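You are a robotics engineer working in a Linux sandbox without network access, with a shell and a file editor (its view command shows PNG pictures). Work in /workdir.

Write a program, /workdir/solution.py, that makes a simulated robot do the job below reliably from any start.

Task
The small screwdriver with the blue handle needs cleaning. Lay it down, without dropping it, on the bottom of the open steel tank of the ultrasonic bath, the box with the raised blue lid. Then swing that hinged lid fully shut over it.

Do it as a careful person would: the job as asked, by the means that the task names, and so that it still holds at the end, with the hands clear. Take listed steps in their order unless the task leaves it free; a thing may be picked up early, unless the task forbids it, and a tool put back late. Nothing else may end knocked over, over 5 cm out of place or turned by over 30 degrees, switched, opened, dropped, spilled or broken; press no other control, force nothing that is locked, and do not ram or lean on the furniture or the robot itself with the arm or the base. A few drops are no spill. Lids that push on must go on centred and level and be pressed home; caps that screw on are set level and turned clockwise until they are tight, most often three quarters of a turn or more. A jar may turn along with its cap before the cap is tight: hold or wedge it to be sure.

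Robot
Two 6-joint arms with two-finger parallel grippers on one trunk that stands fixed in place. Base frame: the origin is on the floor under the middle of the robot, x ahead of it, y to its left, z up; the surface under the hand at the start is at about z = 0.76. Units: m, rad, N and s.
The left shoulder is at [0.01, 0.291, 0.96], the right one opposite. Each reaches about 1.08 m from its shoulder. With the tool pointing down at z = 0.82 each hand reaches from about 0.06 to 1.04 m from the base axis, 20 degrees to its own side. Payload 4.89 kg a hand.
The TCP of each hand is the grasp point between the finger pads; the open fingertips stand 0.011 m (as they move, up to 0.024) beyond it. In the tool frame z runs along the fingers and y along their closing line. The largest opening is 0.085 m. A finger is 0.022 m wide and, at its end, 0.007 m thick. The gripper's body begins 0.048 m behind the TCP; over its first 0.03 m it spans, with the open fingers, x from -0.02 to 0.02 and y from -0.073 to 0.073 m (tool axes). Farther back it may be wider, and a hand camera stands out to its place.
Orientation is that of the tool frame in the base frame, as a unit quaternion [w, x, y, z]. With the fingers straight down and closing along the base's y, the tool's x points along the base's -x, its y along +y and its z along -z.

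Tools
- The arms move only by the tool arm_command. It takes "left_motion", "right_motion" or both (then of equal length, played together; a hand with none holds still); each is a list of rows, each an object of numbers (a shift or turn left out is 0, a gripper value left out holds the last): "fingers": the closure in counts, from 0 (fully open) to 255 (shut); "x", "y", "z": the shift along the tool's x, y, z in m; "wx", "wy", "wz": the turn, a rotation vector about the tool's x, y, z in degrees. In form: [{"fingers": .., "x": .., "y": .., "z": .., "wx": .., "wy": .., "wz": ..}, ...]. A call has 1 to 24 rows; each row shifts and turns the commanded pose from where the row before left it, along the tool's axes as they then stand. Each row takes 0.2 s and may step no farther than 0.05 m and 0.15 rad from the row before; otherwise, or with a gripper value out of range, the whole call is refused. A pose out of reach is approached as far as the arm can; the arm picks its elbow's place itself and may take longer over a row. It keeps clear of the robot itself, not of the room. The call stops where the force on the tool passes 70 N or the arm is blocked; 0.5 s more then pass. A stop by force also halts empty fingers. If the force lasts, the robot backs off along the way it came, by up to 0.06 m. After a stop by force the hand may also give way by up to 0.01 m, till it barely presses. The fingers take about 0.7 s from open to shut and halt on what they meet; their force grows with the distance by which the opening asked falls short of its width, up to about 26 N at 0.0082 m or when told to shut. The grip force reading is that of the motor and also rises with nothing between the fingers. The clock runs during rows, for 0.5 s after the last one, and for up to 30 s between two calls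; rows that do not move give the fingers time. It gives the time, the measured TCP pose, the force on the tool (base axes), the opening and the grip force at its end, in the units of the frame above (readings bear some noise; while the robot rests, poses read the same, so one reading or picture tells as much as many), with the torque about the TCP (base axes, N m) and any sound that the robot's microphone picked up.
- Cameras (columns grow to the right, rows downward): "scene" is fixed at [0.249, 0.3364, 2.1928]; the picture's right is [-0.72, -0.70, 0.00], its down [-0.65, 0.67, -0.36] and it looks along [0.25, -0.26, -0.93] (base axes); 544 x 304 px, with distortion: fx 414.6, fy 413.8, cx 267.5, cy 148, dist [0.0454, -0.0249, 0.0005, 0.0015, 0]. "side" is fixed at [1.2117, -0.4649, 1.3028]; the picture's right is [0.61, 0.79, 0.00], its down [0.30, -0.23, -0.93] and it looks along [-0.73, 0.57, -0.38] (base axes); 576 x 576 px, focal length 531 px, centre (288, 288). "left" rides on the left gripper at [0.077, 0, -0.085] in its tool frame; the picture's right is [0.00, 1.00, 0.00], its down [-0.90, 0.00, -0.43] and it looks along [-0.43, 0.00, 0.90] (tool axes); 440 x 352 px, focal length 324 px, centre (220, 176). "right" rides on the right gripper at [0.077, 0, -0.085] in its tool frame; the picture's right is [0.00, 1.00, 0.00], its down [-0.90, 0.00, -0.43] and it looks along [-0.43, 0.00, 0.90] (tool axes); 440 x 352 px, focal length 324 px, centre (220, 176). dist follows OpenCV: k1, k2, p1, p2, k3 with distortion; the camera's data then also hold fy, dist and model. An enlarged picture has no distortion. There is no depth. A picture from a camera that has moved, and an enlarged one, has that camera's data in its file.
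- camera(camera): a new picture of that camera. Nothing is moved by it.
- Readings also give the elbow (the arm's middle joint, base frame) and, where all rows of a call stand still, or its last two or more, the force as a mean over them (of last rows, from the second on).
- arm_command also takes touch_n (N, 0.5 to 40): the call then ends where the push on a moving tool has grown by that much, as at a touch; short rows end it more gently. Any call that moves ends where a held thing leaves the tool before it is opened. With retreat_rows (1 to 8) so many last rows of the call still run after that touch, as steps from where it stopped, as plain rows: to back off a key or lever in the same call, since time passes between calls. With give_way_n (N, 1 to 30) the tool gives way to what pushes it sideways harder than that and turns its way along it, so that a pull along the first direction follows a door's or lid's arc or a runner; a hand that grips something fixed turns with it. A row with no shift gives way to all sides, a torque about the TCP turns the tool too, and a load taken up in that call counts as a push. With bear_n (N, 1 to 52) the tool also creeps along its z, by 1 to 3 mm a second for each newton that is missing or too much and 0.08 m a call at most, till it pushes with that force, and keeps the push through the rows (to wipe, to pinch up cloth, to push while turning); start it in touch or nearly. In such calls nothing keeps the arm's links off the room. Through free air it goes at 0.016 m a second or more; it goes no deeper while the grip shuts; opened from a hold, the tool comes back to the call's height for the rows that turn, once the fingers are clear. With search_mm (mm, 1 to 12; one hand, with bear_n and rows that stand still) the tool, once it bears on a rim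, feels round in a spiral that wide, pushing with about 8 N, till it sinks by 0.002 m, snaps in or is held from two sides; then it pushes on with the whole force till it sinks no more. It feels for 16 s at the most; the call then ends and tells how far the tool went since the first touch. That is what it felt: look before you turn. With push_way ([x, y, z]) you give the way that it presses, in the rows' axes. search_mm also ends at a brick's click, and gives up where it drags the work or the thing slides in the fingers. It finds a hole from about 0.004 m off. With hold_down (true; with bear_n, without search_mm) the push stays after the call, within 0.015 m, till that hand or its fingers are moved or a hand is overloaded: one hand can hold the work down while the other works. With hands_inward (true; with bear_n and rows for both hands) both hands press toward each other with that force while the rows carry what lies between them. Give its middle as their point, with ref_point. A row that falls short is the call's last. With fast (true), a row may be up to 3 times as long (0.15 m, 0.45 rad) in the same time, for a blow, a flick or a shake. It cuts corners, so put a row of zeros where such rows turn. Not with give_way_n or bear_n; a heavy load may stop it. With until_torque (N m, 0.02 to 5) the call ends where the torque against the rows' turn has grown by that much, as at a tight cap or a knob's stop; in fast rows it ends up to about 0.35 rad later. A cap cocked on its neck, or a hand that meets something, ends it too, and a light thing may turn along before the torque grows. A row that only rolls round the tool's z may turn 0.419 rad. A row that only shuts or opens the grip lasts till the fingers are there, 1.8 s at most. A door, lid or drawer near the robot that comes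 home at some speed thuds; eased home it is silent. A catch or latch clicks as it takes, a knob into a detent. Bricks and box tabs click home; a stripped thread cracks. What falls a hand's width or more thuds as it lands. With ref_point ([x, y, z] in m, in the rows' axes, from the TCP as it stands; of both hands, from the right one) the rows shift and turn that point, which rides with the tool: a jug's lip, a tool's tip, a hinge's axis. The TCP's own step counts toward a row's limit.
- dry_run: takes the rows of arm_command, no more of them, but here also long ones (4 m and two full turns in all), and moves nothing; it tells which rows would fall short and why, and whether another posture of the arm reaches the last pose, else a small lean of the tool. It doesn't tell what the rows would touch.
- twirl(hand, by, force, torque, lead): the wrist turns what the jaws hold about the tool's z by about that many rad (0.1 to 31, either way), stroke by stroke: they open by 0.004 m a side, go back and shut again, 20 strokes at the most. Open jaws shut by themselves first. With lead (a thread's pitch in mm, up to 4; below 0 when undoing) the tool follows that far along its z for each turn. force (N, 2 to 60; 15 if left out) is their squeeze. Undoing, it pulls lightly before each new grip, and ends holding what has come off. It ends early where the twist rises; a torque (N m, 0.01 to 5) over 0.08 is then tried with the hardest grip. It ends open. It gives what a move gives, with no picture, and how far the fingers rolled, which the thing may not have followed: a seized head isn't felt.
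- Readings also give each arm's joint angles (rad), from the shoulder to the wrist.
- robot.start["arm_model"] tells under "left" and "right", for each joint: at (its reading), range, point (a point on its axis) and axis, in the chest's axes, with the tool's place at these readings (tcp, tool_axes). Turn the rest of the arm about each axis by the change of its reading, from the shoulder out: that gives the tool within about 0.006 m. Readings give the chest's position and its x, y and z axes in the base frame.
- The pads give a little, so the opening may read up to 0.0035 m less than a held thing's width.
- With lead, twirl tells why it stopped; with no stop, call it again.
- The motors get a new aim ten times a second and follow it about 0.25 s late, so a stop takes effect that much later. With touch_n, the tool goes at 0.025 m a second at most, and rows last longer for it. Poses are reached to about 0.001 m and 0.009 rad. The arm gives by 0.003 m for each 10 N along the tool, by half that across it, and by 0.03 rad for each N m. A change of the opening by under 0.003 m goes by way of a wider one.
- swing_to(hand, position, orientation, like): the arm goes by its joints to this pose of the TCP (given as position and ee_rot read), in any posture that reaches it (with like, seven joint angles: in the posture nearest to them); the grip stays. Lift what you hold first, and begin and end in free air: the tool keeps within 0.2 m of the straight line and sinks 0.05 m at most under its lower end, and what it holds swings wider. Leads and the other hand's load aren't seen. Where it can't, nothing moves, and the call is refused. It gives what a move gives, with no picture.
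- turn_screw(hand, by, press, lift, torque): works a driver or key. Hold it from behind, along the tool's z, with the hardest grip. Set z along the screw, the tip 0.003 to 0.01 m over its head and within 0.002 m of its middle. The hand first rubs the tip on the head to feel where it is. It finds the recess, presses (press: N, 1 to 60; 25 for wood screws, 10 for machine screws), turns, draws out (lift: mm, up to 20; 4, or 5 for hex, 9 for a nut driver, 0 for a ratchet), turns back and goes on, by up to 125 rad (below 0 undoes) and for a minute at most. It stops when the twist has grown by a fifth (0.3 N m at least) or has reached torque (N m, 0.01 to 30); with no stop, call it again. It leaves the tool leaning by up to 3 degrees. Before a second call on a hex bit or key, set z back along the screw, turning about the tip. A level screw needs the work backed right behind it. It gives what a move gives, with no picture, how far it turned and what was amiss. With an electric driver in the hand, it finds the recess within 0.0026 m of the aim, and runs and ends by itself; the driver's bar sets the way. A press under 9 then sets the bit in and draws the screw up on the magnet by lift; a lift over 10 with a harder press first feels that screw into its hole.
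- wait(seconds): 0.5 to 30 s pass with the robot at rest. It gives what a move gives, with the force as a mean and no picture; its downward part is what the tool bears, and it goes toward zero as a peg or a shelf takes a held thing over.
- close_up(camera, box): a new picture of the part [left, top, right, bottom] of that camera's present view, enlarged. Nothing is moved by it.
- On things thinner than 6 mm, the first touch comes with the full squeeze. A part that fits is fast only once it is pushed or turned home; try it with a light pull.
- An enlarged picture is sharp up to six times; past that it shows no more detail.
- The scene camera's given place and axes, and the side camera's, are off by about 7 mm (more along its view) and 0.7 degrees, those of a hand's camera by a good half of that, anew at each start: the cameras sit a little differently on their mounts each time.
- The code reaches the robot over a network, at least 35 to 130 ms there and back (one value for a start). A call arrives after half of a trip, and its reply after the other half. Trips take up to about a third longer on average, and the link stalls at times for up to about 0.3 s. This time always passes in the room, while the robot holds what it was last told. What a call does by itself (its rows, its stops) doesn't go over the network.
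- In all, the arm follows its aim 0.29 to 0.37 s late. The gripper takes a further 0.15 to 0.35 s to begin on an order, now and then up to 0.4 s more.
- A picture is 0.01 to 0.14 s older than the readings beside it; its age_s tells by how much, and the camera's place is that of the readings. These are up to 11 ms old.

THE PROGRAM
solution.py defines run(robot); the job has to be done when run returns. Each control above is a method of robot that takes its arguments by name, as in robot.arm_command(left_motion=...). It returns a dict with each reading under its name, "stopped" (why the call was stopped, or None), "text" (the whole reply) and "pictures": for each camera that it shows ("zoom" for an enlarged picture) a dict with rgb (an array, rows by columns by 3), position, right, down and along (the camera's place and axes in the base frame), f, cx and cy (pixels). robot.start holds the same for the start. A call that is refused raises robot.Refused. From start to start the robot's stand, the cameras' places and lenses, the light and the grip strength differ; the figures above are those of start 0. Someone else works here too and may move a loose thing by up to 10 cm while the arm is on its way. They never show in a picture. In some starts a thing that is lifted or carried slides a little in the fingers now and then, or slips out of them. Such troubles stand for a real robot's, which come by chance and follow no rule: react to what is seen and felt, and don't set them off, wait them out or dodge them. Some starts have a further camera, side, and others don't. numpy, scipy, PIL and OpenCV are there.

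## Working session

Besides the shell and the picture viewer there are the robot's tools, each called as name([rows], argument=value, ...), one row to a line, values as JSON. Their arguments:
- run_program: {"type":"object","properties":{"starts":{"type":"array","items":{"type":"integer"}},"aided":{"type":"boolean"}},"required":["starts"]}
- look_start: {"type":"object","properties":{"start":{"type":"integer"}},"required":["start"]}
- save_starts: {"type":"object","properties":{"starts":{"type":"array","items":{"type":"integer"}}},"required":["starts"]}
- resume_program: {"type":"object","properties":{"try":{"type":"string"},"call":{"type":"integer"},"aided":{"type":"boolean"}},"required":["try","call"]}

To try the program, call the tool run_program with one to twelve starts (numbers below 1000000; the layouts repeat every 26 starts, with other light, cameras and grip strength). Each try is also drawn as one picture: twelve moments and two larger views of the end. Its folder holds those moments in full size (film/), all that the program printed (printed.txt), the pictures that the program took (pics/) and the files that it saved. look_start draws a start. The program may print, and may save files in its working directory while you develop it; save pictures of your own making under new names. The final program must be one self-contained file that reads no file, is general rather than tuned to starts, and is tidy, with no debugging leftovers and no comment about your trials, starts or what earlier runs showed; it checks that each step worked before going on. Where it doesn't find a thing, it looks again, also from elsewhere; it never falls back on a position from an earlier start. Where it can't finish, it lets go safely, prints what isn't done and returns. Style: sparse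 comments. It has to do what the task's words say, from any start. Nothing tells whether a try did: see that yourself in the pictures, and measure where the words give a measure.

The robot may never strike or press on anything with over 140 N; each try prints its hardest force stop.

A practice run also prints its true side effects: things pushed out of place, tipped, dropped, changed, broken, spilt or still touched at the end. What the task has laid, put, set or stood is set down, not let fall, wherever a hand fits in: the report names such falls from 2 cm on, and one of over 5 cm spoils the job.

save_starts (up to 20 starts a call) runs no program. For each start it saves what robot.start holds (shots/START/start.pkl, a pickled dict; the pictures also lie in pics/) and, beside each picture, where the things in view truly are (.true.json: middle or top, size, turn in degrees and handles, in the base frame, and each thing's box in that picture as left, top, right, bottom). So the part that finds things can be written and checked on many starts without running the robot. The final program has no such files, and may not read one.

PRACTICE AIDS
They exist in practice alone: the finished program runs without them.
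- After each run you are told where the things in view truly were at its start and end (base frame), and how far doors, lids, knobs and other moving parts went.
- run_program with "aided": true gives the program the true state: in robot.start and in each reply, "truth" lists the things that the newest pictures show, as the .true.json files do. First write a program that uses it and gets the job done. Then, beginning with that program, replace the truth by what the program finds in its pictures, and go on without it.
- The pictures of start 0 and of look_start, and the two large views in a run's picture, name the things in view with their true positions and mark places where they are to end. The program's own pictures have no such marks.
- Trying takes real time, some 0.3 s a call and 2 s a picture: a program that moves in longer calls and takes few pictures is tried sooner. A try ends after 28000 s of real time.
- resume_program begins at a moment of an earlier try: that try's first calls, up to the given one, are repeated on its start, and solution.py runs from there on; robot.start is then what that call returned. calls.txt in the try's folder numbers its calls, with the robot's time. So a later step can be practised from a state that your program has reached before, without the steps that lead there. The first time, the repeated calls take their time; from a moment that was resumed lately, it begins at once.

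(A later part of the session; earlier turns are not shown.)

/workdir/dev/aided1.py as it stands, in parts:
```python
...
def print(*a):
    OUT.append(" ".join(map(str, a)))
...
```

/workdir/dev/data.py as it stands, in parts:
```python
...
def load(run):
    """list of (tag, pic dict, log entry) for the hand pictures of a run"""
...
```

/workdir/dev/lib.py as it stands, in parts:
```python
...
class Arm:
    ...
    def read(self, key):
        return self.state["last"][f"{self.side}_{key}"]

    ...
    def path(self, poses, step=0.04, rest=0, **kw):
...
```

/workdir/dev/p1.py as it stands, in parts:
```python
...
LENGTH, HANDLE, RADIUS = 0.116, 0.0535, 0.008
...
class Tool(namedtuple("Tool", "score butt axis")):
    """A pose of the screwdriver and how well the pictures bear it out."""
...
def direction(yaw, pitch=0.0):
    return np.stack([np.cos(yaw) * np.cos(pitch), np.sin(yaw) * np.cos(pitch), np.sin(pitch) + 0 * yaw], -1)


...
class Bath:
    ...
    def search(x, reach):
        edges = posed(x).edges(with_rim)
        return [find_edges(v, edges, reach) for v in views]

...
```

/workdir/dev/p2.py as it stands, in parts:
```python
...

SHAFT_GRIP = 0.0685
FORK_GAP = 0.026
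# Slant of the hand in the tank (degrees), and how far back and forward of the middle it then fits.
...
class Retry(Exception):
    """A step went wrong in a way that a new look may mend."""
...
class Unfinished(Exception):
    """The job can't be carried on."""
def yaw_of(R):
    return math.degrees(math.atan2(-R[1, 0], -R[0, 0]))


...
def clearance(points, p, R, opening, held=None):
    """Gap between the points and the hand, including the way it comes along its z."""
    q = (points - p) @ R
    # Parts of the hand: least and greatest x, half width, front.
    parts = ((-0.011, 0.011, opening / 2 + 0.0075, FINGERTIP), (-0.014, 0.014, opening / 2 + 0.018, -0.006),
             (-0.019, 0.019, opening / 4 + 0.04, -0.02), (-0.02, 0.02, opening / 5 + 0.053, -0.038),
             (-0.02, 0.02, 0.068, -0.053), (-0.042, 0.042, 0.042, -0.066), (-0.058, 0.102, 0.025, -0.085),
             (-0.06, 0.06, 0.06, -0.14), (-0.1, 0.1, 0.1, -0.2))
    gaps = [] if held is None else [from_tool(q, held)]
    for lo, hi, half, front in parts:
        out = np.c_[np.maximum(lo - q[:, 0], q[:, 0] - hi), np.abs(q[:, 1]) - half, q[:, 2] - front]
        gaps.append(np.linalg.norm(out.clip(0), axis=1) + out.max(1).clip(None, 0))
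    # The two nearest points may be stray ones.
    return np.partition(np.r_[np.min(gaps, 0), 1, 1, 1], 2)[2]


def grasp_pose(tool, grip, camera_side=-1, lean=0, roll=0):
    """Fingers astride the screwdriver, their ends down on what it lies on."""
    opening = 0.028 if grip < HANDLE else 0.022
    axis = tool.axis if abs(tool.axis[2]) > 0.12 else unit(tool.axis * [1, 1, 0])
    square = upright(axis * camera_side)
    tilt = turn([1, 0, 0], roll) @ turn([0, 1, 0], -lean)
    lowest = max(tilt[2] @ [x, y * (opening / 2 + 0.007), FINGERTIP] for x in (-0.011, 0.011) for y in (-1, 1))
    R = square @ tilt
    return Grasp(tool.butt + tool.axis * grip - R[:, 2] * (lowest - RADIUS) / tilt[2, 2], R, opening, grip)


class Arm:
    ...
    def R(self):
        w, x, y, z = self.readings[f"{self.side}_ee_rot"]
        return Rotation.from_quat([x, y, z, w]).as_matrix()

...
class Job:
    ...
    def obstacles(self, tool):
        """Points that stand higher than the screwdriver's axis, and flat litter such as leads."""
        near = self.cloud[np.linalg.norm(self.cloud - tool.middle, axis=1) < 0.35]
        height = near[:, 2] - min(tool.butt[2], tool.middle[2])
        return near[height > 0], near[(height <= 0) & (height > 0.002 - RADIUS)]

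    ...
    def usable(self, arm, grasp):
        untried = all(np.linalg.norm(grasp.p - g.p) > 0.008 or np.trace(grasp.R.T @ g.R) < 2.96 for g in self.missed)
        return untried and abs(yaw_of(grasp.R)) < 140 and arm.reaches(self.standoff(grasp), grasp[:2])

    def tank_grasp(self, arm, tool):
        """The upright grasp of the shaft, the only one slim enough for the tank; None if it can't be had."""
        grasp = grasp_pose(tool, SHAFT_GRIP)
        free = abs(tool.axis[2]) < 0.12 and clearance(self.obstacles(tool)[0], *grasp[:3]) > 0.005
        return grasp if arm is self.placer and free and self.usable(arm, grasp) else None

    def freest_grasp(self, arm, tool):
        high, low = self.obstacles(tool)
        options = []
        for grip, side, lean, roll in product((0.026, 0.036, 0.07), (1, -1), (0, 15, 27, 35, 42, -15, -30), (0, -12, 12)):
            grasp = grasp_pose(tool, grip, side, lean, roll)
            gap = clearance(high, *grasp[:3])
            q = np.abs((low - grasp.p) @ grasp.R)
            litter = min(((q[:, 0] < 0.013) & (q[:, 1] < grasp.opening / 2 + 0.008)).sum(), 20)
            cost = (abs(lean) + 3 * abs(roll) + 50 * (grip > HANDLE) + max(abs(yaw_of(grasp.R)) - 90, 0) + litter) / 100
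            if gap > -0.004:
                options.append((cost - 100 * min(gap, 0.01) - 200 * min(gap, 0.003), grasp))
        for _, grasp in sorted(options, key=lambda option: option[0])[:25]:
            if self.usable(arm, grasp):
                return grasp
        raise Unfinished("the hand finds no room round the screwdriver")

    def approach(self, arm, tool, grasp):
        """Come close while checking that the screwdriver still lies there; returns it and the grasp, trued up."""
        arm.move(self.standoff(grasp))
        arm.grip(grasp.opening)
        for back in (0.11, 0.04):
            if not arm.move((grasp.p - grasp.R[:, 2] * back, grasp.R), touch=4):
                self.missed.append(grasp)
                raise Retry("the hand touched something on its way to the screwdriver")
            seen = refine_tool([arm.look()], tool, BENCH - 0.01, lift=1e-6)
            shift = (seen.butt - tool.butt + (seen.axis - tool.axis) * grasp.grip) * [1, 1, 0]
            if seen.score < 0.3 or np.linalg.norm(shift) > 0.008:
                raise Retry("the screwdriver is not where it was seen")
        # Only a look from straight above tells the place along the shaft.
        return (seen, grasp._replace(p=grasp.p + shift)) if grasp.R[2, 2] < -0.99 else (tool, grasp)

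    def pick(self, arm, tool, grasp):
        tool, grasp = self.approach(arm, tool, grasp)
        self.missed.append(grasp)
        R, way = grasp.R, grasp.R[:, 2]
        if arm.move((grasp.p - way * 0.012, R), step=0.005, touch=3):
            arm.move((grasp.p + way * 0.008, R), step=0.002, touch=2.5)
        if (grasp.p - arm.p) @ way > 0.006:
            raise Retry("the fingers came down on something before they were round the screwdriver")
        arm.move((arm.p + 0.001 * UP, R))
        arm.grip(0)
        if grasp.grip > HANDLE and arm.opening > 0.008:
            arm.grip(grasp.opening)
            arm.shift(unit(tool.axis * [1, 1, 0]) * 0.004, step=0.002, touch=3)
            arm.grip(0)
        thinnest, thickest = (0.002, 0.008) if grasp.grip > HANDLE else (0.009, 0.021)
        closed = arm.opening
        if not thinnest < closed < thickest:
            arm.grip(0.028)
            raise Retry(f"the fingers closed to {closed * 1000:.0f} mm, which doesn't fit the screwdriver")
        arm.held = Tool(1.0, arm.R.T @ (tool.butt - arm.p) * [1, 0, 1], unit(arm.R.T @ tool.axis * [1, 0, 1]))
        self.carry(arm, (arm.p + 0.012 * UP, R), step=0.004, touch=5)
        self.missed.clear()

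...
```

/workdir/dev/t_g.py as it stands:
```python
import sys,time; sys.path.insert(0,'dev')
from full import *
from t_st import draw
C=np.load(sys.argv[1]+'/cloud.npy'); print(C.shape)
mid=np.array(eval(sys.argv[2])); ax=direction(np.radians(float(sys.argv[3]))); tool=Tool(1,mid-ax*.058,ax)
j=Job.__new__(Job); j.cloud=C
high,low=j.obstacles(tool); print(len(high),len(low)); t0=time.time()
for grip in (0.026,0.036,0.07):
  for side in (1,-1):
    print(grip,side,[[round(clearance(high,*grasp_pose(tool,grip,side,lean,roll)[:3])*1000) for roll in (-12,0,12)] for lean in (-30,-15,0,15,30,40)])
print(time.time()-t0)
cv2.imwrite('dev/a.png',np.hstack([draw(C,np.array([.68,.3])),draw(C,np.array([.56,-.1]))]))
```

View /workdir/dev/a.png

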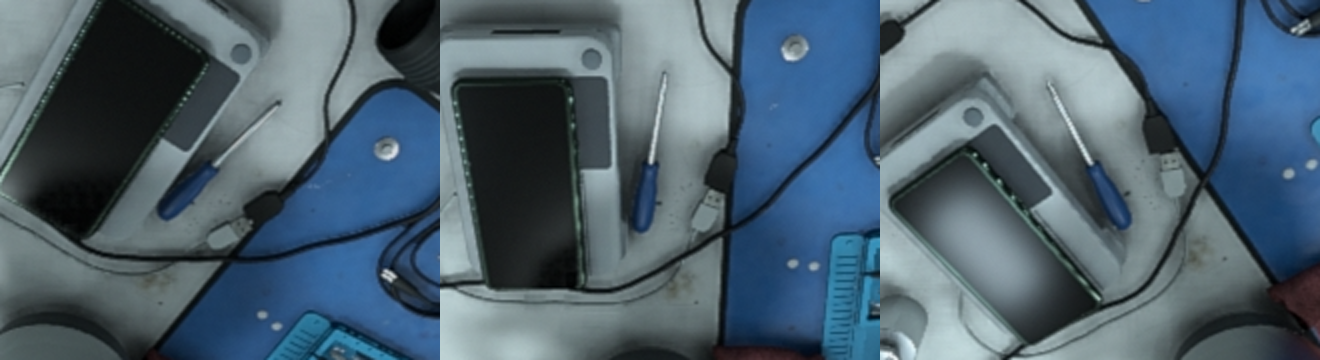

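```bash
cd /workdir && cat dev/p1.py dev/p2.py > dev/full.py && python dev/t_g.py runs/016_start2 "[0.6429,0.2959,0.768]" 170.3; python - <<'EOF'
import sys; sys.path.insert(0,'dev')
from full import *
C=np.load('runs/016_start2/cloud.npy')
mid=np.array([0.6429,0.2959,0.768]); ax=direction(np.radians(170.3)); tool=Tool(1,mid-ax*.058,ax)
im=np.zeros((560,1120,3),np.uint8)
sel=C[(np.abs(C[:,:2]-mid[:2])<0.09).all(1)]
sel=sel[np.argsort(sel[:,2])]
for p in sel:
    h=p[2]-.76
    col=(120,120,120) if h<.008 else (255,100,0) if h<.015 else (0,200,0) if h<.045 else (0,0,255)
    cv2.circle(im,(int(280-(p[1]-mid[1])*3000),int(280-(p[0]-mid[0])*3000)),2,col,-1)
    if abs(p[0]-(mid[0]-0.015))<0.025: cv2.circle(im,(int(840-(p[1]-mid[1])*3000),int(520-h*3000)),2,col,-1)
a,b=tool.butt,tool.butt+ax*.116
cv2.line(im,*[(int(280-(p[1]-mid[1])*3000),int(280-(p[0]-mid[0])*3000)) for p in (a,b)],(255,255,255),2)
cv2.circle(im,(840,520-24),24,(255,255,255),1)
cv2.imwrite('dev/a.png',im)
EOF
```

```text
(41304, 3)
19994 14292
0.026 1 [[-40, -41, -42], [-17, -25, -25], [-10, -8, -7], [-11, -13, -7], [-10, -9, -6], [-10, -9, -6]]
0.026 -1 [[-6, -9, -10], [-7, -13, -11], [-24, -25, -16], [-25, -25, -25], [-42, -41, -40], [-52, -56, -47]]
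0.036 1 [[-39, -41, -40], [-14, -20, -19], [-13, -13, -6], [-10, -9, -6], [-10, -8, -6], [-10, -10, -11]]
0.036 -1 [[-6, -8, -10], [-6, -9, -10], [-18, -20, -13], [-25, -25, -25], [-40, -41, -39], [-54, -57, -46]]
0.07 1 [[-32, -38, -39], [-7, -6, -4], [-7, -7, -6], [-7, -6, -4], [-7, -6, -4], [-7, -12, -13]]
0.07 -1 [[-4, -6, -7], [-4, -6, -7], [-6, -7, -7], [-25, -25, -17], [-39, -38, -32], [-49, -49, -53]]
2.4467263221740723
```

View /workdir/dev/a.png

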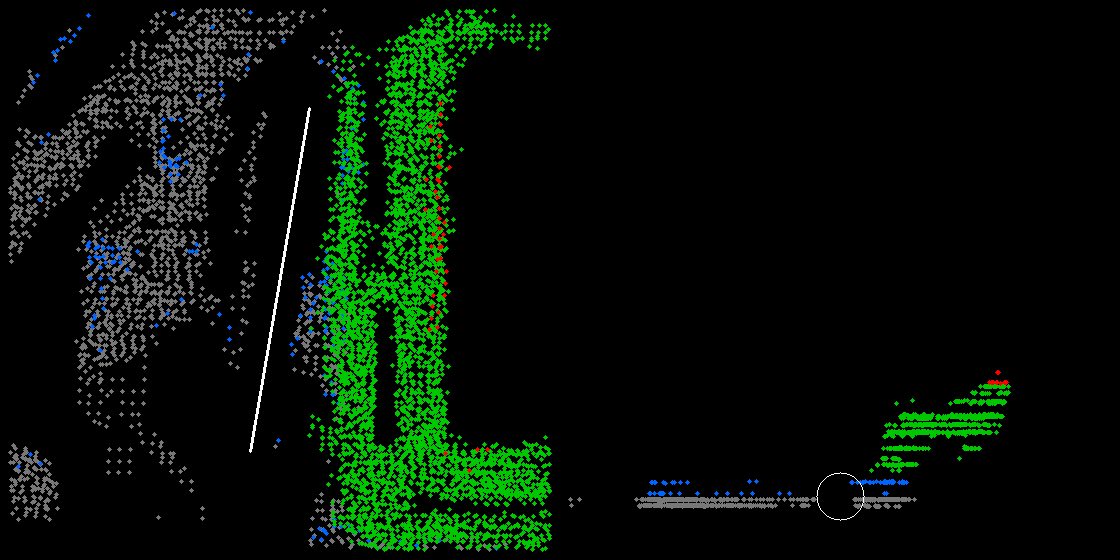

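```bash
cd /workdir && python - <<'EOF'
s=open('dev/p2.py').read()
def rep(old,new):
    global s
    assert s.count(old)==1,old
    s=s.replace(old,new)
rep("""SHAFT_GRIP = 0.0685
FORK_GAP""","""# Holds on the screwdriver: distance from its butt, and the opening with which the fingers come down.
TANK_HOLD = (0.0685, 0.022)
EASY_HOLDS = ((0.026, 0.028), (0.036, 0.028), (0.07, 0.022))
TIGHT_HOLDS = ((0.012, 0.024), (0.03, 0.024), (0.07, 0.013), (0.085, 0.013), (0.1, 0.013))
FORK_GAP""")
rep("""def grasp_pose(tool, grip, camera_side=-1, lean=0, roll=0):
    \"\"\"Fingers astride the screwdriver, their ends down on what it lies on.\"\"\"
    opening = 0.028 if grip < HANDLE else 0.022
""","""def grasp_pose(tool, hold, camera_side=-1, lean=0, roll=0):
    \"\"\"Fingers astride the screwdriver, their ends down on what it lies on.\"\"\"
    grip, opening = hold
""")
rep("grasp = grasp_pose(tool, SHAFT_GRIP)","grasp = grasp_pose(tool, TANK_HOLD)")
a=s.index("    def freest_grasp(self"); b=s.index("    def approach(self")
s=s[:a]+'''    def rated_grasps(self, tool, holds, rolls):
        """Grasps with their cost and their gap to the things around."""
        high, low = self.obstacles(tool)
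        for hold, side, lean, roll in product(holds, (1, -1), (0, 15, 27, 35, 42, -15, -30), rolls):
            grasp = grasp_pose(tool, hold, side, lean, roll)
            gap = clearance(high, *grasp[:3])
            q = np.abs((low - grasp.p) @ grasp.R)
            litter = min(((q[:, 0] < 0.013) & (q[:, 1] < grasp.opening / 2 + 0.008)).sum(), 20)
            cost = (abs(lean) + 3 * abs(roll) + 50 * (grasp.grip > HANDLE) + max(abs(yaw_of(grasp.R)) - 90, 0) + litter) / 100
            yield cost - 100 * min(gap, 0.01) - 200 * min(gap, 0.003), gap, grasp

    def freest_grasp(self, arm, tool):
        options = []
        # Edges look thicker than they are, so as a last resort the hand feels its way into a small overlap.
        for holds, rolls, least_gap in ((EASY_HOLDS, (0, -12, 12), 0.001), (TIGHT_HOLDS, (0, -12, 12, -24, 24), -0.01)):
            options += self.rated_grasps(tool, holds, rolls)
            for _, gap, grasp in sorted(options, key=lambda option: option[0])[:60]:
                if gap > least_gap and self.usable(arm, grasp):
                    return grasp
        raise Unfinished("the hand finds no room round the screwdriver")

'''+s[b:]
rep("""    q = (points - p) @ R
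    # Parts""","""    q = (points - p) @ R
    if held is None:
        q = q[(np.abs(q[:, :2]).max(1) < np.minimum(0.06 - q[:, 2], 0.125)) & (q[:, 2] < 0.045)]
    # Parts""")
open('dev/p2.py','w').write(s)
EOF
cat dev/p1.py dev/p2.py > dev/full.py; cat > dev/t_g.py <<'EOF'
import sys,time,glob,re; sys.path.insert(0,'dev')
from full import *
def show(run,mid,yaw,tight=False):
    C=np.load(run+'/cloud.npy'); ax=direction(np.radians(yaw)); tool=Tool(1,np.array(mid)-ax*.058,ax)
    j=Job.__new__(Job); j.cloud=C; t0=time.time()
    o=list(j.rated_grasps(tool,EASY_HOLDS,(0,-12,12)))
    if tight: o+=j.rated_grasps(tool,TIGHT_HOLDS,(0,-12,12,-24,24))
    o.sort(key=lambda x:x[0])
    print(run[-8:],f"{time.time()-t0:.1f}s",[f"{g*1000:.0f}mm g{G.grip} o{G.opening} y{yaw_of(G.R):.0f} t{math.degrees(math.acos(-G.R[2,2])):.0f}" for c,g,G in o[:3]])
if __name__=='__main__':
    show('runs/016_start2',[0.6429,0.2959,0.768],170.3,True)
    for run in sorted(glob.glob('runs/014_*')):
        m=re.search(r'inspect \(\d+s\) T\(\S+ mid (\[.*?\]) yaw (\S+)',open(run+'/trace.txt').read())
        show(run,eval(m[1]),float(m[2]))
EOF
python dev/t_g.py
```

```text
6_start2 3.4s ['6mm g0.1 o0.013 y-10 t12', '7mm g0.1 o0.013 y-7 t19', '7mm g0.1 o0.013 y-4 t29']
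start104 0.5s ['13mm g0.036 o0.028 y-38 t35', '13mm g0.036 o0.028 y-38 t42', '12mm g0.026 o0.028 y-46 t37']
start105 0.6s ['13mm g0.036 o0.028 y-38 t35', '16mm g0.026 o0.028 y-38 t42', '14mm g0.036 o0.028 y-38 t42']
start106 0.5s ['12mm g0.036 o0.028 y-38 t42', '9mm g0.036 o0.028 y-38 t35', '11mm g0.026 o0.028 y-46 t37']
start107 0.5s ['5mm g0.036 o0.028 y-27 t43', '4mm g0.036 o0.028 y-30 t37', '2mm g0.026 o0.028 y-27 t43']
start108 0.5s ['8mm g0.036 o0.028 y-49 t43', '3mm g0.036 o0.028 y-38 t42', '6mm g0.026 o0.028 y-46 t37']
start109 0.5s ['8mm g0.026 o0.028 y-49 t43', '4mm g0.036 o0.028 y-38 t35', '6mm g0.026 o0.028 y-46 t37']
start110 0.5s ['3mm g0.026 o0.028 y-29 t37', '3mm g0.026 o0.028 y-27 t43', '2mm g0.036 o0.028 y-46 t37']
start111 0.5s ['11mm g0.036 o0.028 y-38 t35', '12mm g0.036 o0.028 y-38 t42', '15mm g0.036 o0.028 y-46 t37']
start112 0.6s ['7mm g0.036 o0.028 y-38 t35', '8mm g0.036 o0.028 y-38 t42', '11mm g0.036 o0.028 y-46 t37']
start113 0.5s ['10mm g0.036 o0.028 y-38 t42', '8mm g0.036 o0.028 y-38 t35', '10mm g0.036 o0.028 y-46 t37']
start114 0.6s ['17mm g0.07 o0.022 y-38 t27', '13mm g0.07 o0.022 y-38 t35', '10mm g0.07 o0.022 y-38 t42']
start115 1.0s ['5mm g0.036 o0.028 y-30 t37', '6mm g0.036 o0.028 y-27 t43', '2mm g0.026 o0.028 y-27 t43']
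```

```bash
cd /workdir && python - <<'EOF'
s=open('dev/p2.py').read()
old="""            arm.grip(0.028)
            raise Retry(f"the fingers closed"""
assert s.count(old)==1
s=s.replace(old,"""            arm.grip(grasp.opening)
            raise Retry(f"the fingers closed""")
open('dev/p2.py','w').write(s)
EOF
cat dev/p1.py dev/p2.py dev/trace.py > solution.py && python -c "import solution"
```

```text
(no output)
```

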